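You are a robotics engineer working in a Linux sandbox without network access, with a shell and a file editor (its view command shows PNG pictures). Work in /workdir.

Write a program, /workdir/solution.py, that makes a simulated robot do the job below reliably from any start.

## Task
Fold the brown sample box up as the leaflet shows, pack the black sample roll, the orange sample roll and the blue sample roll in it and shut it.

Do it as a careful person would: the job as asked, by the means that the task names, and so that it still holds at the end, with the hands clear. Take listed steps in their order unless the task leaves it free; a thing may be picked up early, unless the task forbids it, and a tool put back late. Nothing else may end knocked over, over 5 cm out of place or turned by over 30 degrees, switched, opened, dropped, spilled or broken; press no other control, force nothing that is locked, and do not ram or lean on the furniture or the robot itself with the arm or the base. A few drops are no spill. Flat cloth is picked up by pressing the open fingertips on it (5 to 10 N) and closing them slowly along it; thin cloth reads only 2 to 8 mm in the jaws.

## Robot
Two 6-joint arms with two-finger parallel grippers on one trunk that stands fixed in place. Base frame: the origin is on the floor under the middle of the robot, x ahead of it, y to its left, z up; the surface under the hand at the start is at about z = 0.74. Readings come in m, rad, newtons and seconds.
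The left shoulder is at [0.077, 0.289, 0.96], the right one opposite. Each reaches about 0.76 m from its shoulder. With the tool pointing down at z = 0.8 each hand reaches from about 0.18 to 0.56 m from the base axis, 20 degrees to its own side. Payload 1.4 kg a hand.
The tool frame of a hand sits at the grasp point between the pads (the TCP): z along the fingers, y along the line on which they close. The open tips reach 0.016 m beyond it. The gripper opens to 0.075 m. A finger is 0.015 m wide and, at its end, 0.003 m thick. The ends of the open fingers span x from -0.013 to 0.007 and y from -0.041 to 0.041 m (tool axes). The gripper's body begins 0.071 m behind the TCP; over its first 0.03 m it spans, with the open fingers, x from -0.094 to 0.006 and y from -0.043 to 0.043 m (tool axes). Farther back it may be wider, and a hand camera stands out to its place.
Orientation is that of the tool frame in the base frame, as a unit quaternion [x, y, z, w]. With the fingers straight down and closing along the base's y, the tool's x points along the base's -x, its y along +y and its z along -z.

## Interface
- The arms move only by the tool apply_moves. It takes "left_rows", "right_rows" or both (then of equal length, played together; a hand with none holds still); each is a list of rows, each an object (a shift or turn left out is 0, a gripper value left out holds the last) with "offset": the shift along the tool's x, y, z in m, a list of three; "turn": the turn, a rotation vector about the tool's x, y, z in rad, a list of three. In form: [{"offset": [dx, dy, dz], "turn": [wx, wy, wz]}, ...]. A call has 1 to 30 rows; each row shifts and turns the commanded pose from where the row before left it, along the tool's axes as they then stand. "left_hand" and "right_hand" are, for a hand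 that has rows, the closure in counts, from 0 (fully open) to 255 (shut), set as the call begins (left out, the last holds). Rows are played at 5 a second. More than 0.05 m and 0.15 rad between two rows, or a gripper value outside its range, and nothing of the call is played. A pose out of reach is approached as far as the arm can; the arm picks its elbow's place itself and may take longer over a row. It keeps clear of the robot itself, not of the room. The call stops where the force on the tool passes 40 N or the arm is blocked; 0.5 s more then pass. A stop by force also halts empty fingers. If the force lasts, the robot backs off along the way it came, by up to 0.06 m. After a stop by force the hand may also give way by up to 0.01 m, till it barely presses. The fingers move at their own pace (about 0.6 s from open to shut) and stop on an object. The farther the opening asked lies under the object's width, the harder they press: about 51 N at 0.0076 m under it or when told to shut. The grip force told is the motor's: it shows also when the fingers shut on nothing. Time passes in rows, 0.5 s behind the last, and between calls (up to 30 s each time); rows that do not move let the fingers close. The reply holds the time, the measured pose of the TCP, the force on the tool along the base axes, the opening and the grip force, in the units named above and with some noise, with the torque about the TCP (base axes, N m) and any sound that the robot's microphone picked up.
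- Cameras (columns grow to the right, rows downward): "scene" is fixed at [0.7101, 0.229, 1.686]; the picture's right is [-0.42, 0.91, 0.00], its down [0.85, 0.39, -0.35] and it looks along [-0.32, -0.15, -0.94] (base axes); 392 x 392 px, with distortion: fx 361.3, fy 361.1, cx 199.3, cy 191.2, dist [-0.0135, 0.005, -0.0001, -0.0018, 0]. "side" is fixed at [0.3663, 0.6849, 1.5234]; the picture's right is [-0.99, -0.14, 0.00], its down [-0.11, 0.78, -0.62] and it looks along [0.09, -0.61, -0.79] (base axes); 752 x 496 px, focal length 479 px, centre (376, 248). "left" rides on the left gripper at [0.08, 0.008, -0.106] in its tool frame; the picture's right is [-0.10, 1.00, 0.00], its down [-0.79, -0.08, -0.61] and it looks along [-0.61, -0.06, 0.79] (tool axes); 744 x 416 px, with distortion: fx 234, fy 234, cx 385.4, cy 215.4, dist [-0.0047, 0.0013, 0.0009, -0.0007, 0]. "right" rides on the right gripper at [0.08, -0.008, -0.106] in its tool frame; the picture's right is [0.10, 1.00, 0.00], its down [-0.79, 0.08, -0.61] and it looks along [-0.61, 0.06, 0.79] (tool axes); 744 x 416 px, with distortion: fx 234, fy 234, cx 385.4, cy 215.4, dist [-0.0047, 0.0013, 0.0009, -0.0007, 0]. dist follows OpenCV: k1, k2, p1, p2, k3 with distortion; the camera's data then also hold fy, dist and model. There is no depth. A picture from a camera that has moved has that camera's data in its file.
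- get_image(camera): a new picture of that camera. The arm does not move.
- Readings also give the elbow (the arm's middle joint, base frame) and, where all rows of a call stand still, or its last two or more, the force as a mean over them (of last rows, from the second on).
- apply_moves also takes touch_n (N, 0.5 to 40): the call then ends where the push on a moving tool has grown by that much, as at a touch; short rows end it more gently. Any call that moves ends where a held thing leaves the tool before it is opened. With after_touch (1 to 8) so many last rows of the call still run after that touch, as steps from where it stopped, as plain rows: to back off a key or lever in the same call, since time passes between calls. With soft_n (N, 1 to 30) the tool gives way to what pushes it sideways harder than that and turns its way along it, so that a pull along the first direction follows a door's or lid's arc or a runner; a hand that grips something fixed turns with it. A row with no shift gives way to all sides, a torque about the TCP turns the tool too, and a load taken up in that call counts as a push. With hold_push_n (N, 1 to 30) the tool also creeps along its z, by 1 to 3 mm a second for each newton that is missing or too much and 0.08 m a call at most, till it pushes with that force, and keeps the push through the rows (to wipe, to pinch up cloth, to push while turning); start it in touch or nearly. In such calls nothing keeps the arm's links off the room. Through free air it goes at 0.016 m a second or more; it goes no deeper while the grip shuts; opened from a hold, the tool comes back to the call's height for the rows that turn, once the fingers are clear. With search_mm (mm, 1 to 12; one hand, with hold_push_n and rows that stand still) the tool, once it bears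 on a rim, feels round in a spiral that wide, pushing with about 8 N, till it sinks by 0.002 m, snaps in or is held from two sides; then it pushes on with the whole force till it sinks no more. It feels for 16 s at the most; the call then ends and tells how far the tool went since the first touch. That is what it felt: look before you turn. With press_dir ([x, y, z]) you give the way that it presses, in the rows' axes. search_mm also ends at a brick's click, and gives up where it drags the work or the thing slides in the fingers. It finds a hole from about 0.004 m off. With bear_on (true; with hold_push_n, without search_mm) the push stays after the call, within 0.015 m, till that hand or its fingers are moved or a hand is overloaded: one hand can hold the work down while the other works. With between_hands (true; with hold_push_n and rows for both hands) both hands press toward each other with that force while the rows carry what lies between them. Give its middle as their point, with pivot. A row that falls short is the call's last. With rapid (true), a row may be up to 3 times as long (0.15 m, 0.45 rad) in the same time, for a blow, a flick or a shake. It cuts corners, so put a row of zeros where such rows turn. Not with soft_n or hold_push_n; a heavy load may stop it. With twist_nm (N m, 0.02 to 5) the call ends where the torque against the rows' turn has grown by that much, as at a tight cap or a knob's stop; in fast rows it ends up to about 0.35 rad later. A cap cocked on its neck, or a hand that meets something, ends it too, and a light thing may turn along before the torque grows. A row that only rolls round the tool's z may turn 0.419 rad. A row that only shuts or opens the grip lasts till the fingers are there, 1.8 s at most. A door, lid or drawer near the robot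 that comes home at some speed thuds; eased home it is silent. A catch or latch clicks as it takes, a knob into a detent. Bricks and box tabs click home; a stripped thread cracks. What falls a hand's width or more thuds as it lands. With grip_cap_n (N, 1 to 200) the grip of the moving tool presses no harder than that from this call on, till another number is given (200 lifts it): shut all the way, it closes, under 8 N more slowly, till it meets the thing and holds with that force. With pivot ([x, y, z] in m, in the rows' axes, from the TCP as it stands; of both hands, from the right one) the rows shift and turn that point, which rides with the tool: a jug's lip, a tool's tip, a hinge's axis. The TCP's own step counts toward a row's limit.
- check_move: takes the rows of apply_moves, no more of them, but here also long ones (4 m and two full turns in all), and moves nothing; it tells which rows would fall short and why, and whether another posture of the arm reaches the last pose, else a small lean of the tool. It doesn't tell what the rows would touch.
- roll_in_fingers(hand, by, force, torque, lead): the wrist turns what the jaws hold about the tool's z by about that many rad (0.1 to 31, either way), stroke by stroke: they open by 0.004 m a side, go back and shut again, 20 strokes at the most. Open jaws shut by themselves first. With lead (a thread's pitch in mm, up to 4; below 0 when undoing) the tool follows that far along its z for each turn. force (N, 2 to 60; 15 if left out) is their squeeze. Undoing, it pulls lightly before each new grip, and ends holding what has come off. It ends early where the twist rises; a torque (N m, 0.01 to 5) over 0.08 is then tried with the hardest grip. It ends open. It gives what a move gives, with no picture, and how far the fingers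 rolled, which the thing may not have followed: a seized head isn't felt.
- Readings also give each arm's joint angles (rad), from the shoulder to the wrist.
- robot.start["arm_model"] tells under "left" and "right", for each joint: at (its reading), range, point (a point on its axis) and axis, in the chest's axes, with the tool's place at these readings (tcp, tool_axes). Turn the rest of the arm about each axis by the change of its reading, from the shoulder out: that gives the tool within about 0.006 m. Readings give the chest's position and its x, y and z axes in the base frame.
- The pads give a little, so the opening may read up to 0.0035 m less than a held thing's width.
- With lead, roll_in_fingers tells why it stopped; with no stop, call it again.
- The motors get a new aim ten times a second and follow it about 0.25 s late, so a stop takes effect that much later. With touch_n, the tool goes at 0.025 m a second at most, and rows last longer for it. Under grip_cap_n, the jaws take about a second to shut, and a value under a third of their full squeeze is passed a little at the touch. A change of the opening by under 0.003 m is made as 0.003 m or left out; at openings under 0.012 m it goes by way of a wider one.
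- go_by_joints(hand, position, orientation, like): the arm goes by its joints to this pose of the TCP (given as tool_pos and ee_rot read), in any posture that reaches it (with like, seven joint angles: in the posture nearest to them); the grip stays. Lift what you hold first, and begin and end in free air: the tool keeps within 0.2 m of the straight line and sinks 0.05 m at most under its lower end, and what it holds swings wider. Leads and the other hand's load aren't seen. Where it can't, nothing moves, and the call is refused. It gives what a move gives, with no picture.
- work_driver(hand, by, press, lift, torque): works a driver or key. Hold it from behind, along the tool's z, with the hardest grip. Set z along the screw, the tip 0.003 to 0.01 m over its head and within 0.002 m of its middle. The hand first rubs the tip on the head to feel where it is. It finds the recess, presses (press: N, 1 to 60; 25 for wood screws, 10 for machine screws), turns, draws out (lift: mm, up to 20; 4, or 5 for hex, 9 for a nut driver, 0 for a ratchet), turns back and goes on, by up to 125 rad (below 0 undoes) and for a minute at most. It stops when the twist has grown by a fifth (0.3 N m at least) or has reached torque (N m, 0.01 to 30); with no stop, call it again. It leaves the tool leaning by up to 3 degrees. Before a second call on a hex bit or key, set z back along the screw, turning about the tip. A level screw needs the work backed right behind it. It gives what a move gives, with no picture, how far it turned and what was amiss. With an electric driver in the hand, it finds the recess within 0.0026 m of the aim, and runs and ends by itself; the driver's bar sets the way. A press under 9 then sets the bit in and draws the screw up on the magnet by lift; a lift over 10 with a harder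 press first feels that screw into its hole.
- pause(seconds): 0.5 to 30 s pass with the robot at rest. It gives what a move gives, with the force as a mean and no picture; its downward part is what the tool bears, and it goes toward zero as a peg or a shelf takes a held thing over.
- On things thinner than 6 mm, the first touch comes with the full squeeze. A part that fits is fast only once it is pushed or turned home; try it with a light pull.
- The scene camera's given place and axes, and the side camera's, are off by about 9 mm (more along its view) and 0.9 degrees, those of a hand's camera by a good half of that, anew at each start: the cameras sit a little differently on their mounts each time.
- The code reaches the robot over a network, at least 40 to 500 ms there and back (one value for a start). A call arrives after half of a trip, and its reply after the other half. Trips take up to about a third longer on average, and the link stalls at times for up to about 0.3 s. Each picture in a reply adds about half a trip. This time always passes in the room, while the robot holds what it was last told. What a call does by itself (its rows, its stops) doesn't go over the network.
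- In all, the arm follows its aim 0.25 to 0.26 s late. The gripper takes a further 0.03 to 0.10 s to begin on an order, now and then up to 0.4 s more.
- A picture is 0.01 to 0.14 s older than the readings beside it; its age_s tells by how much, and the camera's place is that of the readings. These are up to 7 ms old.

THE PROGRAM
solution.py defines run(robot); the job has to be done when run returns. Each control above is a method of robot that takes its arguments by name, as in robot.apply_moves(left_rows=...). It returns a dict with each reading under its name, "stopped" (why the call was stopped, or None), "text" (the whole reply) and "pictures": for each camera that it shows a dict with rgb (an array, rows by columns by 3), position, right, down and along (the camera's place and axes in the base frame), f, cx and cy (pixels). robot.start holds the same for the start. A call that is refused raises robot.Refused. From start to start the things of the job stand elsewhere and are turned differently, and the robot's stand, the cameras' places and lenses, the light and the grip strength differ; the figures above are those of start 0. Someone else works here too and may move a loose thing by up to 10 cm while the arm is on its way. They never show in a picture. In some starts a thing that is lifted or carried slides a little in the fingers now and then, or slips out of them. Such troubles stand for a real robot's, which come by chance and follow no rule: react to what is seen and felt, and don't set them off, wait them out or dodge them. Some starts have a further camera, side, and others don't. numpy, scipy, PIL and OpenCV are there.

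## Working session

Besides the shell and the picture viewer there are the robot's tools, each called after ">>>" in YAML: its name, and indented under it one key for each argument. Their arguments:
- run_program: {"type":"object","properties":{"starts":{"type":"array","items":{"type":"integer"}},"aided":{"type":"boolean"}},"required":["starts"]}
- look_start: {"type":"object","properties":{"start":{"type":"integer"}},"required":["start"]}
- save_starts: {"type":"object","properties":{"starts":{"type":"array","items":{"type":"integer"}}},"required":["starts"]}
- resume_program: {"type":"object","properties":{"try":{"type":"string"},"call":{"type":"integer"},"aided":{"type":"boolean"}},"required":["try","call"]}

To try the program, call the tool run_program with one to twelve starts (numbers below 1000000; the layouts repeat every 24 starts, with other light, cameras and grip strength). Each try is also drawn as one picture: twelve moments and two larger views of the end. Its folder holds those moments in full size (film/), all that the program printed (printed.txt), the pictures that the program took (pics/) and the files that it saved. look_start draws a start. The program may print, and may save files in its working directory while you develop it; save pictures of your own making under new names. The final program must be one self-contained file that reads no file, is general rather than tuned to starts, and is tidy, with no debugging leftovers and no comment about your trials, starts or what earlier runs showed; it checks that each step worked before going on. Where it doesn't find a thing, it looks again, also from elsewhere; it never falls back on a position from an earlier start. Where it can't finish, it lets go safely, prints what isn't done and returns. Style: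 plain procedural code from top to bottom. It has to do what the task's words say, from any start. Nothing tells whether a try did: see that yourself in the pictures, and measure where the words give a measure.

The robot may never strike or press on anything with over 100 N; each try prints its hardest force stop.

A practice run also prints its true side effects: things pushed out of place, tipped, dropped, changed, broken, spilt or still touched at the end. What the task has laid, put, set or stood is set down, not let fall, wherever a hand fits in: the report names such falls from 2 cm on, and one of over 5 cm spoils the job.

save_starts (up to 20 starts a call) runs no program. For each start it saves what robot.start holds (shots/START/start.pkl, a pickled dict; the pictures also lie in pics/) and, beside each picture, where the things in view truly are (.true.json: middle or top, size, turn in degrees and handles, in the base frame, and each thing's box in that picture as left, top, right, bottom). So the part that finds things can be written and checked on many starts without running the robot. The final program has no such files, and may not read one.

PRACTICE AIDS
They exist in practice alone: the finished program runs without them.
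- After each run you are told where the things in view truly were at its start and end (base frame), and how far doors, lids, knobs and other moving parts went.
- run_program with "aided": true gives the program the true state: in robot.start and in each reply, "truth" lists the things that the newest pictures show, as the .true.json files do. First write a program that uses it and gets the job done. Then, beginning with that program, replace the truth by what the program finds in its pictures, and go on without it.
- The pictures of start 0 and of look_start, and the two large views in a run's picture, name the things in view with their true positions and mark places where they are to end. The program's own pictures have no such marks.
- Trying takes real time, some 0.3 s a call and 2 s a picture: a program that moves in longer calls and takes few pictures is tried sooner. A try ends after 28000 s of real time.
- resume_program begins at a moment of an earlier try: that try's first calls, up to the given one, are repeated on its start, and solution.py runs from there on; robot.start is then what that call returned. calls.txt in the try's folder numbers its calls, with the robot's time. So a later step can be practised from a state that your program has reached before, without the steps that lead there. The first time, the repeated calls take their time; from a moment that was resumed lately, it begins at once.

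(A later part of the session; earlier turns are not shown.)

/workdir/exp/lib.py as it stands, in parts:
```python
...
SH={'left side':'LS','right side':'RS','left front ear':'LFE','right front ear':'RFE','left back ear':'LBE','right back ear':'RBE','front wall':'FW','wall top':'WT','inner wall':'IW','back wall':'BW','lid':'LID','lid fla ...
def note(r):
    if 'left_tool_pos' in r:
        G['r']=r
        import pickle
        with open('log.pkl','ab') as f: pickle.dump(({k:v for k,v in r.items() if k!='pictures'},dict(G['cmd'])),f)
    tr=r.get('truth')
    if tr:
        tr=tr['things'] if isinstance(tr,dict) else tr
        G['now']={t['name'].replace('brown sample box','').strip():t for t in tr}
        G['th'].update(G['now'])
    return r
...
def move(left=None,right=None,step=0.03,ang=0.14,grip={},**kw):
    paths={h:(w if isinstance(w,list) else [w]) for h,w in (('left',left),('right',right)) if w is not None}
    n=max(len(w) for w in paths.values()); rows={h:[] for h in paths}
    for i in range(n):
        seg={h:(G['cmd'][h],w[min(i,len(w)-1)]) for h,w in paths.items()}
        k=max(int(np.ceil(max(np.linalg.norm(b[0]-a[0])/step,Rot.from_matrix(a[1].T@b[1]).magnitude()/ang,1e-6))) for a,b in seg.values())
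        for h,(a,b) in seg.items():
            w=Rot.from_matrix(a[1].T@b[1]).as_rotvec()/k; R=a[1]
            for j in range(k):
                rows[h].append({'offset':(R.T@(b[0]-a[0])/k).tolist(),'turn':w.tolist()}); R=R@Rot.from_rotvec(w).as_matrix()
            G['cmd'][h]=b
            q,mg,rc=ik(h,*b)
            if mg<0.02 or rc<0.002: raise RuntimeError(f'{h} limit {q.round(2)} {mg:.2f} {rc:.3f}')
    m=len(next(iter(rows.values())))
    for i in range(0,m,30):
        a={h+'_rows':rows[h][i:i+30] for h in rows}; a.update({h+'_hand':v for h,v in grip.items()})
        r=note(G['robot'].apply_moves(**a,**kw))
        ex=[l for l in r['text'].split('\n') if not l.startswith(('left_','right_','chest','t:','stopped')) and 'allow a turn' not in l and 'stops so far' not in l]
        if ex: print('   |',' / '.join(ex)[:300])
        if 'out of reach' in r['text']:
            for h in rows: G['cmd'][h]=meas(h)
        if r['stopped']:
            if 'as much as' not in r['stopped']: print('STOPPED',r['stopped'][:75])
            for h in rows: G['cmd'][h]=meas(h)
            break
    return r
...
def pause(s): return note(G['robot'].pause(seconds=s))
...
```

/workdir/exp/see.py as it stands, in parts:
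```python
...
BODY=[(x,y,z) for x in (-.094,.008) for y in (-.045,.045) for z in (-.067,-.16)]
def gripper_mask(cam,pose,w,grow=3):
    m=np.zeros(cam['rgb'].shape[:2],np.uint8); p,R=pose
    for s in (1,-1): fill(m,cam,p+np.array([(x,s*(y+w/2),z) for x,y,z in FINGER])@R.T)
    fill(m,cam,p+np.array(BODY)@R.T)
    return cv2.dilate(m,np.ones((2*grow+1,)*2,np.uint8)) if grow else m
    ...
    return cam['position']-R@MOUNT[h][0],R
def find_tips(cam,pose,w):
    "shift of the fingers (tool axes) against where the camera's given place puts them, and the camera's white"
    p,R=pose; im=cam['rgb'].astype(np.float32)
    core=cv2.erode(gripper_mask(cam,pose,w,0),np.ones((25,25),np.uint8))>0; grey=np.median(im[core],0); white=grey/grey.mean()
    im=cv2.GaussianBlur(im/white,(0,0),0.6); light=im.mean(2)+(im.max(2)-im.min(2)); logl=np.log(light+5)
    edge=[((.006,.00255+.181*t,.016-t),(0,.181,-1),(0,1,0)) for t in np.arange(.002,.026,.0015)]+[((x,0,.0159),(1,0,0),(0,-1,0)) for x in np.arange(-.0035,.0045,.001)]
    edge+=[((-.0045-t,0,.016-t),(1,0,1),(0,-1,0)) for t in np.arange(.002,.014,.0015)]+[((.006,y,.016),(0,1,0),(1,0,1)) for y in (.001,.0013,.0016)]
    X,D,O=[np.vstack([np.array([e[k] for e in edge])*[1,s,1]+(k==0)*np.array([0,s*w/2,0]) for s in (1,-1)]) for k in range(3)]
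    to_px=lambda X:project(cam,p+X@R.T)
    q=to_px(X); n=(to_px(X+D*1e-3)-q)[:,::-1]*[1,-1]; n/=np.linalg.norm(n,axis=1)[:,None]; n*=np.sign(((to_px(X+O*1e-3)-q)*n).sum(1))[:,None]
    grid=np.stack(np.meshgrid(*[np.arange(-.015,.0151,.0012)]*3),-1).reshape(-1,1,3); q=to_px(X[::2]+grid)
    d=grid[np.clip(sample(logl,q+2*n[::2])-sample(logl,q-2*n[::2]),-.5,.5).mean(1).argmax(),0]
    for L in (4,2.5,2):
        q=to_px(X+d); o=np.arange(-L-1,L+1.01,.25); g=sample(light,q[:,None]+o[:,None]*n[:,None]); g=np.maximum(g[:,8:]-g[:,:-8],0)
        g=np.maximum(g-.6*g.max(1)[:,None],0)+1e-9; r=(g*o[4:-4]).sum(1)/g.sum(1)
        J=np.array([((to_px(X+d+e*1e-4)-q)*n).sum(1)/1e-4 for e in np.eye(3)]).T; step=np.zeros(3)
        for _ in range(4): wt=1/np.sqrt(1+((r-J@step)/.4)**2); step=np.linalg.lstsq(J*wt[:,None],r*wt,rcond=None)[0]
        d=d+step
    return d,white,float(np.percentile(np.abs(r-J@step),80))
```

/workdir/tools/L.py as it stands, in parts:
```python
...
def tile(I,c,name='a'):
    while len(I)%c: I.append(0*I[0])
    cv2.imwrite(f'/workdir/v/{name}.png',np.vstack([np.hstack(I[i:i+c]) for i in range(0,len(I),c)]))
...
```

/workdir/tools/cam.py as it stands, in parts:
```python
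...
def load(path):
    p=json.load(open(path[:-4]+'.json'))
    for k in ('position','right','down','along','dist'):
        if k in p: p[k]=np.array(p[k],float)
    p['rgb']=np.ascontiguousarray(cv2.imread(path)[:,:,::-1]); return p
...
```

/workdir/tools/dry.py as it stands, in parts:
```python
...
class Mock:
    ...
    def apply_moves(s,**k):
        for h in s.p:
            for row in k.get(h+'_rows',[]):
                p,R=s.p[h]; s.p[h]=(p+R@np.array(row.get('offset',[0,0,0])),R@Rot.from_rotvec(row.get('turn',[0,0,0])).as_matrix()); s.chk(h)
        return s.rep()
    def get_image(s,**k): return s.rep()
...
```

```bash
cd /workdir; mkdir -p src; cat > src/a_arm.py <<'E'
"""Fold a mailer box from its flat blank, pack three rolls in it and shut it."""
from types import SimpleNamespace

import cv2
import numpy as np
from scipy.spatial.transform import Rotation

TABLE = 0.74
X, Y, Z = np.eye(3)
TIP = np.array([0, 0, 0.016])
SIGN = {'left': 1, 'right': -1}
OTHER = {'left': 'right', 'right': 'left'}

now = SimpleNamespace()


class Stuck(Exception):
    """A step of the job cannot be done."""


# ------------------------------------------------------------------ poses, as 4 x 4 matrices

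def sin(degrees):
    return np.sin(np.radians(degrees))


def cos(degrees):
    return np.cos(np.radians(degrees))


def heading(degrees):
    return np.array([cos(degrees), sin(degrees), 0])


def pose_of(position, axes=np.eye(3)):
    pose = np.eye(4)
    pose[:3, :3], pose[:3, 3] = axes, position
    return pose


def shift(x, y=None, z=None):
    return pose_of(x if y is None else (x, y, z))


def spin(axis, degrees, about=(0, 0, 0)):
    axes = Rotation.from_rotvec(np.radians(degrees) * np.asarray(axis)).as_matrix()
    return pose_of(about - axes @ about, axes)


def inverse(pose):
    return np.linalg.inv(pose)


def carried(pose, points):
    """Points given in a pose's frame, in the outer frame. The pose may be an array of poses."""
    points = np.asarray(points, float)
    place = pose[..., :3, 3] if points.ndim == 1 else pose[..., None, :3, 3]
    return points @ np.swapaxes(pose[..., :3, :3], -1, -2) + place


def turn_between(a, b):
    return Rotation.from_matrix(b[:3, :3] @ a[:3, :3].T).as_rotvec()


def blend(a, b, part):
    axes = Rotation.from_rotvec(turn_between(a, b) * part).as_matrix() @ a[:3, :3]
    return pose_of(a[:3, 3] + (b[:3, 3] - a[:3, 3]) * part, axes)


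def lying(x, y, yaw):
    return shift(x, y, TABLE) @ spin(Z, yaw)


def yaw_of(pose):
    return np.degrees(np.arctan2(pose[1, 0], pose[0, 0]))


def downward(yaw, pitch=0, roll=0):
    """Fingers down, camera looking along yaw. Pitch leads the tips away from the camera, roll to the tool's +y."""
    return spin(Z, yaw) @ spin(X, roll) @ spin(Y, 180 - pitch)


def tip_at(point, turn, tip=TIP):
    return shift(point) @ turn @ shift(-np.asarray(tip))


# ------------------------------------------------------------------ the arms' reach

JOINT_LOW = np.array([-2.583, -1.536, 0.035, -1.536, 0.035, -2.059])
JOINT_HIGH = np.array([3.019, 2.059, 3.054, 1.536, 3.107, 2.059])
JOINT_STIFFNESS = np.array([80, 80, 80, 10, 10, 10])
UPPER_ARM, FOREARM, FOREARM_BEND, WRIST_LINK = 0.264, np.hypot(0.245, 0.06), np.arctan2(0.06, 0.245), 0.074
WRIST = np.array([-0.044, 0, -0.1663])
HULL = np.array([(x, y, z) for x in (-0.094, 0.006) for y in (-0.043, 0.043) for z in (-0.071, -0.101)]
                + [(0.095, y, -0.106) for y in (-0.02, 0.02)] + [(-0.052, y, -0.032) for y in (-0.013, 0.013)])
HAND_BALLS = np.array([(0, 0, 0), (-0.02, 0, -0.04), (-0.07, 0, -0.085), (-0.02, 0, -0.085), (0.08, 0, -0.106),
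                       (-0.044, 0, -0.13), WRIST])
BALL_SIZES = np.array([0.02, 0.04, 0.05, 0.05, 0.03, 0.05, 0.06, 0.055, 0.05, 0.06])


def arm_base(hand):
    return np.array([0.06, 0.3 * SIGN[hand], 0.96])


def posture(hand, pose):
    """Joint angles for tool poses, the length of arm to spare, and the middles of balls that cover the arm."""
    wrist = carried(pose, WRIST) - arm_base(hand)
    swing = np.arctan2(wrist[..., 1], wrist[..., 0])
    out = np.stack([np.cos(swing), np.sin(swing), 0 * swing], -1)
    axes = pose[..., :3, :3] * [-1, 1, -1]
    along = np.einsum('...i,...ij->...j', out, axes)
    across = np.einsum('...i,...ij->...j', np.cross(Z, out), axes)
    lean = np.arctan2(along[..., 2], axes[..., 2, 2])
    far = np.hypot(wrist[..., 0], wrist[..., 1]) - 0.02 + WRIST_LINK * np.sin(lean)
    high = wrist[..., 2] + WRIST_LINK * np.cos(lean)
    span = np.hypot(far, high)
    corner = (UPPER_ARM ** 2 + span ** 2 - FOREARM ** 2) / (2 * UPPER_ARM * span)
    shoulder = np.arctan2(far, high) - np.arccos(np.clip(corner, -1, 1))
    elbow_far, elbow_high = UPPER_ARM * np.sin(shoulder), UPPER_ARM * np.cos(shoulder)
    slope = np.arctan2(elbow_high - high, far - elbow_far) + FOREARM_BEND
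    sign = SIGN[hand]
    angles = np.stack([-sign * swing, shoulder, slope - shoulder + np.pi / 2, lean - slope + np.pi / 2,
                       np.pi / 2 - sign * np.arcsin(np.clip(across[..., 2], -1, 1)),
                       sign * np.arctan2(across[..., 0], across[..., 1])], -1)
    elbow = arm_base(hand) + out * (elbow_far[..., None] + 0.02) + Z * elbow_high[..., None]
    knuckle = arm_base(hand) + out * (far[..., None] + 0.02) + Z * high[..., None]
    balls = np.concatenate([carried(pose, HAND_BALLS), np.stack([knuckle, (knuckle + elbow) / 2, elbow], -2)], -2)
    return angles, UPPER_ARM + FOREARM - span, balls


def tool_pose(hand, angles):
    swing, shoulder, elbow, lean, side, roll = np.degrees(angles)
    sign = SIGN[hand]
    return (shift(arm_base(hand)) @ spin(Z, -sign * swing) @ shift(0.02, 0, 0) @ spin(Y, shoulder)
            @ shift(0, 0, UPPER_ARM) @ spin(Y, elbow - 90) @ shift(0.245, 0, 0.06) @ spin(Y, lean - 90)
            @ shift(0, 0, -WRIST_LINK) @ spin(X, sign * (side - 90)) @ spin(Z, sign * roll) @ spin(Y, 180)
            @ shift(-WRIST))


def ease(hand, pose, balls_near=None, floor=TABLE + 0.003):
    """How easily the arm stands at these poses: 1 with room all round, under 0 not at all."""
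    angles, spare, balls = posture(hand, pose)
    hull = carried(pose, HULL)
    wrist = carried(pose, WRIST)
    chest = np.minimum(np.maximum(hull[..., 0] - 0.195, hull[..., 2] - 0.95).min(-1),
                       np.maximum(wrist[..., 0] - 0.215, wrist[..., 2] - 0.975))
    margins = [(np.minimum(angles - JOINT_LOW, JOINT_HIGH - angles).min(-1) - 0.05) / 0.3, (spare - 0.004) / 0.04,
               chest / 0.04, (hull[..., 2].min(-1) - floor) / 0.02, (balls[..., 6, 2] - 0.07 - floor) / 0.02]
    if balls_near is not None:
        margins.append(gap_between(balls, balls_near) / 0.03)
    return np.minimum(np.min(margins, 0), 1)


def gap_between(balls, others):
    """Least gap between an arm's balls and others, which are rows of x, y, z and size."""
    apart = np.linalg.norm(balls[..., None, :] - others[:, :3], axis=-1)
    return (apart - BALL_SIZES[:, None] - others[:, 3]).min((-1, -2))


def arm_balls(hand, poses):
    balls = posture(hand, poses)[2].reshape(-1, len(BALL_SIZES), 3)
    return np.vstack([np.c_[each, BALL_SIZES] for each in balls])


def loaded(hand, pose, force, point=TIP):
    """The command under which the soft arm, standing at pose, pushes with this force at a point of the tool."""
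    angles = posture(hand, pose)[0]
    here = carried(tool_pose(hand, angles), point)
    levers = np.array([carried(tool_pose(hand, angles + nudge), point) - here for nudge in np.eye(6) * 1e-6]) / 1e-6
    return tool_pose(hand, angles + levers @ force / JOINT_STIFFNESS)


# ------------------------------------------------------------------ moving

def reading(hand):
    axes = Rotation.from_quat(now.reply[hand + '_ee_rot']).as_matrix()
    return pose_of(now.reply[hand + '_tool_pos'], axes)


def opening(hand):
    return now.reply[hand + '_opening']


def rows_to(start, goal, step, turn_step):
    turn = start[:3, :3].T @ turn_between(start, goal)
    way = goal[:3, 3] - start[:3, 3]
    count = int(np.ceil(max(np.linalg.norm(way) / step, np.linalg.norm(turn) / turn_step, 1e-6)))
    return [{'offset': (way @ blend(start, goal, i / count)[:3, :3] / count).tolist(),
             'turn': (turn / count).tolist()} for i in range(count)]


def move(hand, *poses, step=0.03, turn_step=0.14, width=None, **options):
    """Lead the command through these poses, with the jaws set to width. False if the arm was held up."""
    rows = []
    for pose in poses:
        angles, spare, _ = posture(hand, pose)
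        if np.minimum(angles - JOINT_LOW, JOINT_HIGH - angles).min() < 0.02 or spare < 0.001:
            break
        rows += rows_to(now.command[hand], pose, step, turn_step)
        now.command[hand] = pose
    if width is not None:
        options[hand + '_hand'] = int(np.clip(round(255 * (1 - width / 0.075)), 0, 255))
    for first in range(0, len(rows), 30):
        now.reply = now.robot.apply_moves(**{hand + '_rows': rows[first:first + 30]}, **options)
        if now.reply['stopped'] or 'out of reach' in now.reply['text']:
            now.command[hand] = reading(hand)
            return False
    return now.command[hand] is poses[-1]


def set_jaws(hand, width, squeeze=200, rows=2):
    move(hand, *[now.command[hand]] * rows, width=width, grip_cap_n=squeeze)


def trailed(hand, pose):
    """The command that should bring the tool to pose, if it goes on trailing as it does now."""
    command, read = now.command[hand], reading(hand)
    axes = command[:3, :3] @ read[:3, :3].T @ pose[:3, :3]
    return pose_of(pose[:3, 3] + command[:3, 3] - read[:3, 3], axes)


def settle(hand, pose):
    move(hand, pose)
    for _ in range(2):
        read = reading(hand)
        if np.linalg.norm(pose[:3, 3] - read[:3, 3]) > 0.0012 or np.linalg.norm(turn_between(read, pose)) > 0.015:
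            move(hand, trailed(hand, pose))


def travel(hand, goal, height=0.83):
    """Through free air: up, over by the joints, by the way that leaves most room, and down."""
    start = now.command[hand]
    others = arm_balls(OTHER[hand], reading(OTHER[hand]))

    def raised(pose, to):
        poses = np.array([shift(Z * rise) @ pose for rise in np.linspace(0, max(to - pose[2, 3], 0), 8)])
        return poses[max(np.cumprod(ease(hand, poses) > min(0.1, ease(hand, pose) - 0.01)).sum() - 1, 0)]

    def by_joints(a, b):
        a, b = posture(hand, a)[0], posture(hand, b)[0]
        return [tool_pose(hand, each) for each in np.linspace(a, b, int(np.abs(b - a).max() / 0.12) + 2)]

    def worth(way):
        way = np.array(way)
        return min(ease(hand, way, others).min(), 0.4, (carried(way, TIP)[:, 2].min() - height + 0.06) / 0.05)

    ways = []
    for rise in (0, 0.05):
        first, last = raised(start, height + rise), raised(goal, height + rise)
        ways.append(by_joints(first, last))
        for aside in (0.15, 0.3):
            hub = posture(hand, shift(0.34, aside * SIGN[hand], max(0.92, height + rise)) @ downward(0))[0]
            hub[5] = (posture(hand, first)[0][5] + posture(hand, last)[0][5]) / 2
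            ways.append(by_joints(first, tool_pose(hand, hub)) + by_joints(tool_pose(hand, hub), last))
    return move(hand, *max(ways, key=lambda way: worth(way) - 0.003 * len(way)), goal, step=0.045)


def park(hand):
    travel(hand, shift(0.28, 0.38 * SIGN[hand], 0.95) @ downward(0), 0.88)
E
cat > src/b_box.py <<'E'


# ------------------------------------------------------------------ the blank
# Its frame lies under the middle of the floor, u (x) to the right side wall and v (y) to the lid.

CARD = 0.003


def mirrored(outline):
    return [(-u, v) for u, v in outline[::-1]]


def both_halves(outline):
    return outline + mirrored(outline)


SIDE = [(.0815, -.0832), (.1198, -.0832), (.1198, .0832), (.0815, .0832)]
FRONT_EAR = [(.085, -.0832), (.085, -.1325), (.1085, -.1325), (.118, -.114), (.118, -.0832)]
BACK_EAR = [(.118, .0832), (.118, .109), (.1085, .1285), (.085, .1285), (.085, .0832)]
WING = [(.077, .1295), (.085, .132), (.093, .138), (.1015, .1505), (.107, .164), (.107, .2697), (.077, .280)]
TAB = [(.029, -.169), (.029, -.172), (.061, -.172), (.061, -.169)]

# panel: the panel it hangs on, a point of its crease, the axis it folds up about, its convex pieces
PANELS = {
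    'floor': (None, None, None, [both_halves([(.0815, -.0866), (.0815, .0866)])]),
    'right side': ('floor', (.0815, 0), -Y, [SIDE]),
    'left side': ('floor', (-.0815, 0), Y, [mirrored(SIDE)]),
    'right front ear': ('right side', (.1, -.0832), -X, [FRONT_EAR]),
    'left front ear': ('left side', (-.1, -.0832), -X, [mirrored(FRONT_EAR)]),
    'right back ear': ('right side', (.1, .0832), X, [BACK_EAR]),
    'left back ear': ('left side', (-.1, .0832), X, [mirrored(BACK_EAR)]),
    'front wall': ('floor', (0, -.0866), -X, [both_halves([(.083, -.1247), (.083, -.0866)])]),
    'wall top': ('front wall', (0, -.1247), -X, [both_halves([(.080, -.1315), (.080, -.1247)])]),
    'inner wall': ('wall top', (0, -.1315), -X, [both_halves([(.076, -.169), (.079, -.1315)]), TAB, mirrored(TAB)]),
    'back wall': ('floor', (0, .0866), X, [both_halves([(.0815, .0866), (.0815, .1244)])]),
    'lid': ('back wall', (0, .1244), X, [both_halves([(.077, .1244), (.077, .2875)])]),
    'lid flap': ('lid', (0, .2875), X, [both_halves([(.072, .2875), (.061, .3175)])]),
    'right lid wing': ('lid', (.077, .2), -Y, [WING]),
    'left lid wing': ('lid', (-.077, .2), Y, [mirrored(WING)]),
}


def frame(panel, folds):
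    """Where the folds (degrees by panel) take a panel from its place in the flat blank."""
    parent, crease, axis, _ = PANELS[panel]
    if parent is None:
        return np.eye(4)
    return frame(parent, folds) @ spin(axis, folds.get(panel, 0), np.array([*crease, CARD / 2]))


def rim_of(panel):
    """Points along both edges of a panel's rim, and the rim's direction at each."""
    points, ways = [], []
    for outline in PANELS[panel][3]:
        for a, b in zip(np.array(outline), np.roll(outline, -1, 0)):
            length = np.linalg.norm(b - a)
            count = int(length / 0.005)
            for i in range(count):
                for z in (0, CARD):
                    points.append([*(a + (b - a) * (i + 0.5) / count), z])
                    ways.append([*((b - a) / length), 0])
    return np.array(points), np.array(ways)


RIMS = {panel: rim_of(panel) for panel in PANELS}


def corners(folds, panels=PANELS):
    return np.vstack([carried(frame(panel, folds), [(u, v, z) for outline in PANELS[panel][3] for u, v in outline
                                                    for z in (0, CARD)]) for panel in panels])
E
python - <<'E'
exec(open('/workdir/src/a_arm.py').read()); exec(open('/workdir/src/b_box.py').read())
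import pickle
for s in (0,5,13,14,22,37):
    r=pickle.load(open(f'/workdir/shots/{s}/start.pkl','rb')); now.reply=r
    for h in SIGN:
        q=posture(h,reading(h))[0]; print(s,h,(q-np.delete(r[h+'_joint angles'],2)).round(3),np.abs(tool_pose(h,q)-reading(h)).max().round(6),ease(h,reading(h)).round(2),reading(h)[:3,3],r['chest position'])
E
```

```text
0 left [-0.001 -0.001 -0.001 -0.001 -0.002 -0.   ] 0.0 0.8 [0.3133 0.1139 0.9518] [-0.0001, 0.0, 0.9601]
0 right [ 0.001  0.001 -0.002  0.     0.001  0.   ] 0.0 0.82 [ 0.3117 -0.1187  0.9515] [-0.0001, 0.0, 0.9601]
5 left [-0.001 -0.001  0.001 -0.001  0.     0.   ] 0.0 0.33 [0.257  0.0874 0.9923] [-0.0001, -0.0001, 0.96]
5 right [-0.001 -0.003  0.001 -0.001  0.     0.002] 0.0 0.87 [ 0.3346 -0.2111  0.9525] [-0.0001, -0.0001, 0.96]
13 left [ 0.    -0.001  0.    -0.001  0.001 -0.001] 0.0 0.42 [0.3062 0.1351 0.9845] [-0.0, 0.0001, 0.9599]
13 right [ 0.001 -0.     0.     0.001  0.002  0.   ] 0.0 0.64 [ 0.3249 -0.0807  0.9525] [-0.0, 0.0001, 0.9599]
14 left [ 0.001 -0.001  0.002 -0.003  0.     0.001] 0.0 0.07 [0.2515 0.1097 1.0171] [-0.0001, -0.0, 0.96]
14 right [-0.    -0.001  0.002 -0.001  0.001  0.002] 0.0 0.05 [ 0.2945 -0.1578  1.0166] [-0.0001, -0.0, 0.96]
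22 left [-0.     0.003 -0.002  0.001 -0.    -0.   ] 0.0 0.76 [0.3519 0.1835 0.9522] [-0.0, -0.0, 0.9601]
22 right [ 0.001 -0.002  0.     0.     0.001 -0.   ] 0.0 0.33 [ 0.2665 -0.0637  0.9953] [-0.0, -0.0, 0.9601]
37 left [-0.001 -0.    -0.    -0.001 -0.    -0.001] 0.0 0.03 [0.2942 0.1567 1.0166] [0.0001, -0.0002, 0.9601]
37 right [-0.     0.001 -0.     0.001  0.001  0.001] 0.0 0.29 [ 0.3139 -0.1172  0.9895] [0.0001, -0.0002, 0.9601]
```

```bash
cd /workdir; cat > src/e_fold.py <<'E'


# ------------------------------------------------------------------ where to work

PLACES = np.array([(x, y, yaw) for x in np.arange(0.34, 0.521, 0.02) for y in np.arange(0.03, 0.37, 0.03)
                   for yaw in np.arange(-30, 76, 7.5)])


def place_of(box):
    return np.array([box[0, 3], box[1, 3], yaw_of(box)])


def lying_at(places):
    boxes = np.tile(np.eye(4), (*places.shape[:-1], 1, 1))
    yaw = places[..., 2]
    boxes[..., 0, 0], boxes[..., 0, 1], boxes[..., 1, 0], boxes[..., 1, 1] = cos(yaw), -sin(yaw), sin(yaw), cos(yaw)
    boxes[..., :2, 3], boxes[..., 2, 3] = places[..., :2], TABLE
    return boxes


def rate(hand, boxes, ways, near=None):
    """For each box pose and each way (a row of tool poses in the box's frame), the ease of its hardest pose."""
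    return ease(hand, boxes[..., None, None, :, :] @ ways, near).min(-1)


def rate_places(*needs):
    """How well each of PLACES suits all needs, which are pairs of a hand and its ways, best way first."""
    worth = np.minimum(room(lying_at(PLACES)), 0.6)
    for hand, ways in needs:
        open_places = worth > 0
        suits = rate(hand, lying_at(PLACES[open_places]), ways) - 0.01 * np.arange(len(ways))
        worth[open_places] = np.minimum(worth[open_places], suits.max(-1))
    return worth


def best_way(hand, ways, near=None):
    suits = np.minimum(rate(hand, now.box, ways, near), 0.6) - 0.01 * np.arange(len(ways))
    return int(suits.argmax()), suits.max()


def journey(places):
    way = places - place_of(now.box)
    return np.hypot(way[..., 0], way[..., 1]) + 0.003 * np.abs(way[..., 2])


def command_for(hand, tool, box=None):
    """The pose to ask for, so that the fingers stand at this pose in the box as the hand's own camera saw it."""
    return (now.seen[hand] if box is None else box) @ tool @ shift(-now.tips[hand])


def pushing(hand, tool, force, point=TIP, box=None):
    box = now.seen[hand] if box is None else box
    return loaded(hand, command_for(hand, tool, box), box[:3, :3] @ force, point)


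def in_box(hand):
    return inverse(now.seen[hand]) @ reading(hand) @ shift(now.tips[hand])


def approach(hand, tool, width, height=0.83):
    set_jaws(hand, width, rows=1)
    now.seen[hand] = now.box
    travel(hand, command_for(hand, tool), height)
    look(hand)


def withdraw(hand, rise=0.06):
    move(hand, reading(hand), shift(Z * rise) @ reading(hand))
    look(hand)


# ------------------------------------------------------------------ sliding the blank

def drag_to(hand, goal):
    """Press on a side wall and its ear, which are small enough to turn on the table, and slide toward goal."""
    push, parts = 11, np.linspace(0, 1, 7)
    spots = [(0.101 * su, 0.08 * sv, CARD) for su, side in ((-1, 'left side'), (1, 'right side')) for sv in (-1, 1)
             if now.folds[side] < 15]
    tools = np.array([tip_at(spot, downward(yaw, pitch)) for pitch in (0, 15, -15, 28, -28) for yaw in (0, 180)
                      for spot in spots])
    start = place_of(now.box)
    boxes = lying_at(start + np.outer(parts, goal - start))
    suits = np.minimum.accumulate(rate(hand, boxes, np.stack([shift(Z * z) @ tools for z in (-0.012, 0.05)], 1)))
    reached = (suits > 0.25).sum(0)
    worth = reached + np.minimum(suits[reached - 1, np.arange(len(tools))], 0.6) - 0.02 * np.arange(len(tools))
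    tool, count = tools[worth.argmax()], reached[worth.argmax()]
    if count < 2:
        raise Stuck('the blank lies where I cannot slide it')
    approach(hand, shift(Z * 0.05) @ tool, 0.055)
    move(hand, command_for(hand, shift(Z * 0.01) @ tool))
    look(hand)
    move(hand, pushing(hand, tool, -push * Z), step=0.01)
    boxes = boxes[:count] @ inverse(boxes[0]) @ now.seen[hand]
    spot = carried(boxes @ tool, TIP)
    lead = 0.3 * (spot[-1] - spot[0]) / np.linalg.norm(spot[-1] - spot[0])
    move(hand, *[loaded(hand, command_for(hand, tool, box), push * (lead - Z)) for box in boxes[1:]],
         step=0.015, turn_step=0.07)
    now.box = boxes[-1]
    withdraw(hand, 0.05)


def drag_for(*needs):
    for _ in range(5):
        worth = rate_places(*needs)
        here = min(room(now.box), *[best_way(hand, ways)[1] for hand, ways in needs])
        if here > 0.6 * worth.max():
            return
        drag_to('left', PLACES[(worth - 0.5 * journey(PLACES)).argmax()])
    if here < 0:
        raise Stuck('I cannot slide the blank to where I can fold it')


# ------------------------------------------------------------------ raising an ear from the table

def ear_signs(ear):
    return np.sign(PANELS[ear][1])


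def ear_roller(ear, yaw, anchor, width, lean):
    """The tool with one fingertip on the anchor and the other leant up beyond the ear's end; and that first tip."""
    tip = np.array([0.001, -ear_signs(ear)[1] * cos(yaw) * width / 2, TIP[2]])
    return tip_at(anchor, spin(PANELS[ear][2], lean) @ downward(yaw), tip), tip


def ear_anchor(ear):
    return np.array([*PANELS[ear][1], CARD]) - 0.012 * ear_signs(ear)[1] * Y


def ear_lift_ways(ear):
    return np.array([[ear_roller(ear, yaw, ear_anchor(ear) + Z * z, 0.06, lean)[0]
                      for z, lean in ((0.05, 0), (-0.012, 0), (-0.012, 26))] for yaw in (0, 180)])


def lift_ear(hand, ear):
    """Squeeze the ear's cut end against a finger that stands on the side wall, and roll; each go leaves it higher."""
    out, push = ear_signs(ear)[1] * Y, 16
    length = np.abs(corners({}, [ear])[:, 1]).max() - 0.0832
    for _ in range(7):
        yaw, width, anchor = 180 * best_way(hand, ear_lift_ways(ear))[0], length + 0.019, ear_anchor(ear)
        tool, tip = ear_roller(ear, yaw, anchor, width, -np.degrees(CARD / width))
        approach(hand, shift(Z * 0.05) @ tool, width, 0.8)
        move(hand, command_for(hand, shift(Z * 0.011) @ tool))
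        look(hand)
        move(hand, pushing(hand, shift(Z * 0.002) @ tool, -push * Z, tip * [1, 0.25, 1]), step=0.006)
        set_jaws(hand, 0, 8, 5)
        look(hand)
        anchor = carried(in_box(hand), ear_roller(ear, yaw, anchor, opening(hand), 0)[1]) * [1, 1, 0] + CARD * Z
        for lean in (8, 18, 28, 36):
            tool, tip = ear_roller(ear, yaw, anchor - out * 0.0002 * (lean - 8), opening(hand), lean)
            command = pushing(hand, tool, -push * (Z + 0.3 * out), tip)
            if opening(hand) < 0.02 or ease(hand, command, floor=0) < 0 or not move(hand, command, turn_step=0.1):
                break
        folded = opening(hand) < 0.02
        set_jaws(hand, opening(hand) + 0.02)
        move(hand, pushing(hand, ear_roller(ear, yaw, anchor, opening(hand), 0)[0], -8 * Z, tip), width=0.075)
        withdraw(hand)
        if now.folds[ear] > 24:
            return
    raise Stuck(f'the {ear} does not come up')


# ------------------------------------------------------------------ folding a panel that is held by its faces

def grips_on(spot, headings):
    """Tool poses in the flat blank, with the fingertips at a spot and the card between the pads."""
    return np.array([tip_at((*spot, CARD / 2), pose_of((0, 0, 0), np.c_[np.cross(up, heading(h)), up, heading(h)]))
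                     for h in headings for up in (Z, -Z)])


def in_steps(stages, size=8):
    """Folds that pass through the stages, each of which names only what changes."""
    steps = [stages[0]]
    for stage in stages[1:]:
        first = steps[-1]
        count = int(np.ceil(max(abs(stage[k] - first.get(k, 0)) for k in stage) / size))
        steps += [{**first, **{k: first.get(k, 0) + (stage[k] - first.get(k, 0)) * (i + 1) / count for k in stage}}
                  for i in range(count)]
    return steps


def ear_turn(ear):
    su, sv = ear_signs(ear)
    side = PANELS[ear][0]
    return SimpleNamespace(panel=ear, out=sv * Y, width=0.03,
                           grips=grips_on((0.101 * su, 0.097 * sv), -90 * sv - su * sv * np.array([30, 25, 35, 20, 40, 45])),
                           stages=[{ear: 70, side: 0}, {side: 62}, {side: 25, ear: 55}])


def side_turn(ear):
    su, sv = ear_signs(ear)
    side = PANELS[ear][0]
    return SimpleNamespace(panel=side, out=su * X, width=0.04,
                           grips=grips_on((0.096 * su, 0.083 * sv), 90 + 90 * su + su * np.array([0, 10, -10, 20, 30])),
                           stages=[{side: 62}, {side: 150}, {side: 82}])


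def turn_ways(turn):
    frames = [frame(turn.panel, folds) for folds in in_steps(turn.stages, 25)]
    back = shift(-0.05 * Z)
    return np.array([[shift(0.035 * turn.out) @ frames[0] @ grip @ back, frames[-1] @ grip @ back]
                     + [each @ grip for each in frames] for grip in turn.grips])


def take_from_below(hand, turn, grip):
    """Slide the lower finger along the table under the slightly raised panel, and shut the jaws on it."""
    stand = frame(turn.panel, turn.stages[0])
    tool, face = stand @ grip, stand[:3, 2]
    lower = carried(tool, [(x, 0, TIP[2]) for x in (-0.005, 0.006)]) - face * (turn.width / 2 + 0.0025)
    tool = shift(Z * (0.002 - lower[:, 2].min())) @ tool
    rim = carried(frame(turn.panel, now.folds), RIMS[turn.panel][0])
    under = ((carried(tool, TIP) - rim) @ face).max() - turn.width / 2

    def standing(gap, back):
        return shift(turn.out * (under + gap) / -(turn.out @ face)) @ tool @ shift(-back * Z)

    approach(hand, standing(0.011, 0.045), turn.width)
    settle(hand, command_for(hand, standing(0.011, 0.025)))
    look(hand)
    move(hand, *[trailed(hand, command_for(hand, standing(gap, 0))) for gap in (0.01, -0.002)], step=0.01)
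    set_jaws(hand, 0, 60, 4)
    slid = reading(hand)[:3, 3] - command_for(hand, stand @ grip)[:3, 3]
    now.seen[hand] = shift(slid * [1, 1, 0]) @ now.seen[hand]
    return 0.001 < opening(hand) < 0.005


def carry_for(hand, tool, *needs):
    """With the box held at this tool pose, bring it to the best place for what comes next."""
    start = place_of(now.seen[hand])
    worth = rate_places(*needs)
    places = PLACES[worth > 0]
    boxes = lying_at(start + np.array([0.33, 0.67, 1])[:, None, None] * (places - start))
    holdable = rate(hand, boxes, np.array([[tool, tool @ shift(-0.05 * Z)]]))[..., 0].min(0)
    worth = np.minimum(worth[worth > 0], 2 * holdable) - 0.5 * journey(places)
    if len(places) and holdable[worth.argmax()] > 0:
        boxes = boxes[:, worth.argmax()] @ inverse(lying_at(start)) @ now.seen[hand]
        move(hand, *[command_for(hand, tool, box) for box in boxes], step=0.02, turn_step=0.1)
        now.seen[hand] = boxes[-1]


def let_go(hand, tool, width):
    set_jaws(hand, width)
    move(hand, command_for(hand, tool @ shift(-0.06 * Z)))
    now.box = now.seen[hand]
    look(hand)


def fold_by_faces(hand, turn, *needs):
    """Turn a held panel about its crease; the far side of the blank bears on the table and takes the moment."""
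    grip = turn.grips[best_way(hand, turn_ways(turn))[0]]
    tools = [shift(0.004 * Z) @ frame(turn.panel, folds) @ grip for folds in in_steps(turn.stages)]
    if take_from_below(hand, turn, grip):
        move(hand, *[command_for(hand, tool) for tool in tools[1:]])
        carry_for(hand, tools[-1], *needs)
        let_go(hand, tools[-1], turn.width)
    else:
        let_go(hand, in_box(hand), turn.width)


def raise_side(ear, *needs):
    hand, side = 'left', PANELS[ear][0]
    for _ in range(6):
        if now.folds[side] > 66:
            return
        if now.folds[side] > 18:
            fold_by_faces(hand, side_turn(ear), *needs)
        else:
            drag_for((hand, ear_lift_ways(ear)), (hand, turn_ways(ear_turn(ear))))
            if now.folds[ear] < 24:
                lift_ear(hand, ear)
            fold_by_faces(hand, ear_turn(ear), (hand, turn_ways(side_turn(ear))))
    raise Stuck(f'the {side} does not stand up')
E
cat > src/z_dev.py <<'E'


# ================= development overlay
import pickle, base64, time
np.set_printoptions(precision=3, suppress=True, linewidth=200)
OLD = {}; exec(OLDSRC, OLD); SH = OLD['SH']; TR = {}
class Spy:
    def __init__(s, robot, n): s.r = robot; s.n = n; s.start = robot.start; s.note(robot.start, 'start')
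    def note(s, r, name):
        tr = r.get('truth')
        if tr: TR.update({t['name'].replace('brown sample box', '').strip(): t for t in (tr['things'] if isinstance(tr, dict) else tr)})
        with open('log.pkl', 'ab') as f: pickle.dump((s.n, name, {k: v for k, v in r.items() if k != 'pictures'}, dict(getattr(now, 'command', {})), dict(TR)), f)
        ex = [l for l in r['text'].split('\n') if l and not l.startswith(('left_', 'right_', 'chest', 't:', 'stopped')) and 'allow a turn' not in l and 'stops so far' not in l]
        if name == 'apply_moves' and (ex or r['stopped']): print('   |', s.n, str(r['stopped'] or '')[:80], ' / '.join(ex)[:170])
    def __getattr__(s, name):
        def call(**kw):
            s.n += 1; r = getattr(s.r, name)(**kw); s.note(r, name); return r
        return call
def tfolds(): return {k: TR[k]['now'] if k in TR else 0 for k in SH}
def tbox(): return lying(*TR['']['centre'][:2], TR['']['yaw'])
def tell(tag='', hand=None):
    s = f"{now.robot.n} {tag} " + ' '.join(f'{SH[k]}{v:.0f}' for k, v in tfolds().items() if abs(v) > 2.5 and (not WATCH or SH[k] in WATCH)) + ' box %.3f %.3f %.0f' % (*TR['']['centre'][:2], TR['']['yaw']) + (' tilt%d' % TR['']['tilt'] if TR['']['tilt'] else '')
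    if hand: s += f" tip{(carried(in_box(hand), TIP) * 1000).round().astype(int).tolist()} w{opening(hand) * 1000:.1f} F{(now.box[:3, :3].T @ now.reply[hand + '_contact_force']).round().astype(int).tolist()}".replace(', ', ',')
    print(s)
WATCH = []
def tup(T): return T[:3, 3].copy(), T[:3, :3].copy()
def look(hand):
    cam = now.robot.get_image(camera=hand)['pictures'][hand]; po = OLD['toolof'](hand, cam); w = opening(hand)
    if hand not in now.white:
        c = OLD['find_tips'](cam, po, w); print('tips', hand, c[0] * 1000, c[2]); now.tips[hand], now.white[hand] = c[:2]
    now.box, now.folds = tbox(), tfolds()
    f = OLD['fit']([(cam, *OLD['colours'](cam, now.white[hand]), OLD['gripper_mask'](cam, (po[0] + po[1] @ now.tips[hand], po[1]), w).astype(np.float32))], tup(now.box), {SH[k]: v for k, v in now.folds.items()}, {})
    if f is None or f['found'] < 25: print('   poor fit', f and f['found'])
    if f is not None: now.seen[hand] = pose_of(*f['box'])
def room(boxes):
    return np.minimum((0.6 - carried(boxes, corners(now.folds))[..., 0].max(-1)) / 0.02, (carried(boxes, (0, 0.068, 0))[..., 0] - 0.28) / 0.03)
def mark(name):
    tell('MARK ' + name); pickle.dump((now.robot.n, {k: v for k, v in vars(now).items() if k not in ('robot', 'reply')}, TR), open(f'state_{name}.pkl', 'wb'))
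def traced(name):
    f = globals()[name]
    def g(*a, **k):
        r = f(*a, **k); tell(name + ('' if r is None else f'={r}'), a[0] if isinstance(a[0], str) and a[0] in SIGN else None); return r
    globals()[name] = g
def begin(robot):
    n = 0
    if STATE: n, st, tr = pickle.loads(base64.b64decode(STATE)); vars(now).update(st); TR.update(tr)
    now.robot = Spy(robot, n); now.reply = robot.start
    if 'left_tool_pos' not in now.reply: now.reply = now.robot.pause(seconds=0.5)
    if not STATE:
        now.command = {h: reading(h) for h in SIGN}; now.tips = {h: np.zeros(3) for h in SIGN}; now.white = {}; now.box, now.folds = tbox(), tfolds(); now.seen = {h: now.box for h in SIGN}
def calib(hand):
    set_jaws(hand, 0.075); travel(hand, shift(0.36, 0.3 * SIGN[hand], 0.85) @ downward(0)); look(hand)
E
cat > mk <<'E'
#!/usr/bin/env python3
# ./mk EXP [RUN MARK]
import sys,glob,base64,pickle
src=''.join(open(f).read() for f in sorted(glob.glob('/workdir/src/[a-y]_*.py')))
st=''
if len(sys.argv)>2:
    d=glob.glob(f'/workdir/runs/{int(sys.argv[2]):03d}_*')[0]; b=open(f'{d}/state_{sys.argv[3]}.pkl','rb').read(); st=base64.b64encode(b).decode(); print('resume',d.split('/')[-1],pickle.loads(b)[0])
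src+='\nOLDSRC=%r\nSTATE=%r\n'%(open('/workdir/exp/lib.py').read()+open('/workdir/exp/see.py').read(),st)+open('/workdir/src/z_dev.py').read()+open(f'/workdir/exp/{sys.argv[1]}.py').read()
compile(src,'s','exec'); open('/workdir/solution.py','w').write(src)
E
cat > exp/f1.py <<'E'
for n in ('drag_to','withdraw','take_from_below','carry_for','let_go'): traced(n)
def run(robot):
    begin(robot); park('right'); calib('left'); e='left front ear'
    raise_side('right back ear',('left',ear_lift_ways(e)),('left',turn_ways(ear_turn(e)))); mark('rs')
    raise_side(e,('left',np.array([[tip_at((0,0,0),downward(0))]]))); mark('ls')
E
./mk f1; cat > /tmp/t.py <<'E'
exec(open('/workdir/solution.py').read())
now.folds={}; now.box=lying(.4,.1,0)
def show(name,*needs):
    t=time.time(); w=rate_places(*needs); print(name,'%.1fs'%(time.time()-t))
    for x in np.unique(PLACES[:,0]):
        m=np.flatnonzero(PLACES[:,0]==x); i=m[np.argsort(-w[m])[:4]]; print('  %.2f'%x,(w[m]>.3).sum(),*['%.2f(%.2f,%d)'%(w[j],*PLACES[j,1:]) for j in i if w[j]>0])
room=lambda b:np.ones(b.shape[:-2])
for e in ('right back ear','left front ear','left back ear','right front ear'):
    show(e,('left',ear_lift_ways(e)),('left',turn_ways(ear_turn(e)))); show(' side',('left',turn_ways(side_turn(e))))
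E
python /tmp/t.py
```

```text
right back ear 0.2s
  0.34 23 0.60(0.03,15) 0.60(0.03,22) 0.60(0.06,15) 0.60(0.06,22)
  0.36 36 0.60(0.03,22) 0.60(0.03,30) 0.60(0.03,37) 0.60(0.06,22)
  0.38 49 0.60(0.03,45) 0.60(0.03,52) 0.60(0.03,37) 0.60(0.06,30)
  0.40 59 0.60(0.03,60) 0.60(0.03,52) 0.60(0.06,60) 0.60(0.06,52)
  0.42 63 0.60(0.03,60) 0.60(0.03,67) 0.60(0.03,52) 0.60(0.06,52)
  0.44 53 0.60(0.03,67) 0.60(0.03,75) 0.60(0.06,75) 0.60(0.06,67)
  0.46 43 0.60(0.03,75) 0.60(0.06,75) 0.60(0.09,75) 0.60(0.12,75)
  0.48 23 0.60(0.12,75) 0.60(0.18,75) 0.60(0.15,67) 0.60(0.24,75)
  0.50 8 0.60(0.21,75) 0.60(0.18,75) 0.52(0.15,75) 0.43(0.15,67)
  0.52 3 0.41(0.24,75) 0.37(0.21,75) 0.31(0.18,75) 0.22(0.18,67)
 side 0.3s
  0.34 0 0.19(0.03,30) 0.19(0.06,30) 0.19(0.12,30) 0.19(0.09,30)
  0.36 10 0.47(0.03,37) 0.47(0.06,37) 0.47(0.12,37) 0.47(0.09,37)
  0.38 22 0.51(0.03,45) 0.51(0.03,37) 0.51(0.06,37) 0.51(0.06,45)
  0.40 46 0.59(0.03,60) 0.59(0.03,52) 0.59(0.06,60) 0.59(0.06,52)
  0.42 51 0.59(0.03,60) 0.59(0.06,67) 0.59(0.06,60) 0.59(0.12,60)
  0.44 50 0.59(0.03,60) 0.59(0.06,67) 0.59(0.06,60) 0.59(0.09,60)
  0.46 44 0.59(0.12,67) 0.59(0.12,75) 0.59(0.09,67) 0.59(0.15,75)
  0.48 39 0.59(0.12,75) 0.59(0.09,67) 0.59(0.18,75) 0.59(0.15,75)
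  0.50 34 0.59(0.15,75) 0.52(0.12,75) 0.51(0.06,75) 0.51(0.03,60)
  0.52 28 0.51(0.03,67) 0.51(0.06,67) 0.51(0.09,67) 0.51(0.09,75)
left front ear 0.1s
  0.34 7 0.60(0.36,45) 0.60(0.36,52) 0.60(0.33,45) 0.57(0.33,52)
  0.36 8 0.60(0.36,52) 0.60(0.33,45) 0.60(0.36,45) 0.53(0.30,45)
  0.38 8 0.60(0.33,45) 0.60(0.36,37) 0.60(0.30,37) 0.60(0.36,45)
  0.40 11 0.60(0.36,45) 0.60(0.36,37) 0.60(0.30,37) 0.60(0.33,37)
  0.42 10 0.60(0.36,30) 0.60(0.33,30) 0.59(0.30,30) 0.57(0.36,37)
  0.44 6 0.51(0.33,22) 0.51(0.36,22) 0.51(0.30,22) 0.48(0.36,30)
  0.46 5 0.43(0.36,22) 0.33(0.33,22) 0.32(0.30,15) 0.32(0.33,15)
  0.48 1 0.42(0.36,15) 0.29(0.33,15) 0.26(0.36,7) 0.24(0.27,7)
  0.50 2 0.44(0.36,7) 0.31(0.36,0) 0.30(0.33,7) 0.28(0.30,0)
  0.52 6 0.50(0.36,0) 0.41(0.36,-7) 0.34(0.33,0) 0.32(0.27,-7)
 side 0.2s
  0.34 20 0.60(0.24,75) 0.60(0.21,67) 0.60(0.24,67) 0.60(0.27,75)
  0.36 26 0.60(0.24,67) 0.60(0.27,75) 0.56(0.18,60) 0.52(0.12,60)
  0.38 33 0.52(0.12,52) 0.52(0.21,67) 0.52(0.21,52) 0.52(0.18,67)
  0.40 43 0.52(0.21,60) 0.52(0.21,67) 0.52(0.21,75) 0.52(0.24,67)
  0.42 39 0.52(0.24,75) 0.52(0.21,67) 0.52(0.24,67) 0.52(0.27,75)
  0.44 27 0.42(0.24,75) 0.39(0.27,75) 0.36(0.09,52) 0.36(0.12,60)
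  0.46 16 0.36(0.12,60) 0.36(0.21,67) 0.36(0.21,75) 0.36(0.24,67)
  0.48 7 0.36(0.21,67) 0.36(0.21,75) 0.36(0.24,75) 0.36(0.24,67)
  0.50 1 0.36(0.24,75) 0.24(0.27,75) 0.19(0.18,67) 0.15(0.06,52)
  0.52 0 0.15(0.12,67) 0.15(0.12,60) 0.15(0.09,60) 0.15(0.18,75)
left back ear 0.1s
  0.34 0
  0.36 0 0.09(0.21,-30) 0.09(0.18,-30) 0.09(0.24,-30) 0.08(0.15,-30)
  0.38 0 0.24(0.03,-30) 0.24(0.06,-30) 0.24(0.09,-30) 0.24(0.12,-30)
  0.40 11 0.48(0.06,-30) 0.48(0.09,-30) 0.48(0.15,-30) 0.48(0.12,-30)
  0.42 11 0.60(0.03,-30) 0.60(0.06,-30) 0.60(0.09,-30) 0.60(0.12,-30)
  0.44 20 0.57(0.15,-30) 0.56(0.18,-30) 0.56(0.12,-30) 0.53(0.21,-30)
  0.46 19 0.58(0.12,-22) 0.58(0.15,-22) 0.56(0.09,-22) 0.55(0.18,-22)
  0.48 30 0.60(0.12,-15) 0.60(0.15,-15) 0.60(0.09,-15) 0.60(0.36,75)
  0.50 44 0.60(0.03,-7) 0.60(0.06,-7) 0.60(0.12,-7) 0.60(0.09,-7)
  0.52 79 0.60(0.03,0) 0.60(0.06,0) 0.60(0.12,0) 0.60(0.09,0)
 side 0.2s
  0.34 0
  0.36 0
  0.38 0
  0.40 0 0.07(0.21,75) 0.07(0.24,75) 0.07(0.18,75) 0.07(0.27,75)
  0.42 0 0.12(0.21,75) 0.12(0.24,75) 0.12(0.30,75) 0.12(0.27,75)
  0.44 7 0.39(0.21,75) 0.39(0.24,75) 0.39(0.18,75) 0.39(0.15,75)
  0.46 13 0.60(0.21,75) 0.60(0.24,75) 0.60(0.18,75) 0.60(0.27,75)
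  0.48 22 0.60(0.21,67) 0.60(0.21,75) 0.60(0.18,67) 0.60(0.24,75)
  0.50 27 0.60(0.21,75) 0.60(0.24,75) 0.60(0.18,67) 0.60(0.15,67)
  0.52 41 0.60(0.21,75) 0.60(0.24,75) 0.52(0.03,52) 0.52(0.06,52)
right front ear 0.1s
  0.34 2 0.32(0.36,-30) 0.32(0.33,-30) 0.24(0.36,-22) 0.04(0.30,-30)
  0.36 1 0.44(0.36,-30) 0.14(0.33,-30)
  0.38 0 0.21(0.36,-30)
  0.40 0
  0.42 0
  0.44 0
  0.46 0
  0.48 0
  0.50 0
  0.52 0
 side 0.2s
  0.34 59 0.59(0.18,75) 0.55(0.21,75) 0.51(0.06,60) 0.51(0.12,67)
  0.36 48 0.51(0.12,67) 0.51(0.12,75) 0.51(0.09,67) 0.51(0.12,60)
  0.38 35 0.51(0.12,67) 0.51(0.18,67) 0.51(0.21,75) 0.51(0.24,75)
  0.40 24 0.51(0.18,75) 0.51(0.21,75) 0.51(0.15,75) 0.36(0.12,67)
  0.42 18 0.37(0.15,75) 0.35(0.06,60) 0.35(0.12,60) 0.35(0.06,67)
  0.44 9 0.35(0.12,67) 0.35(0.12,75) 0.35(0.09,67) 0.35(0.24,75)
  0.46 4 0.35(0.12,75) 0.35(0.15,75) 0.35(0.18,75) 0.33(0.21,75)
  0.48 0 0.25(0.15,75) 0.14(0.03,60) 0.14(0.06,75) 0.14(0.03,67)
  0.50 0 0.14(0.06,67) 0.14(0.12,75) 0.14(0.09,67) 0.14(0.09,75)
  0.52 0 0.14(0.12,75) 0.14(0.09,75) 0.14(0.18,75) 0.14(0.15,75)
```

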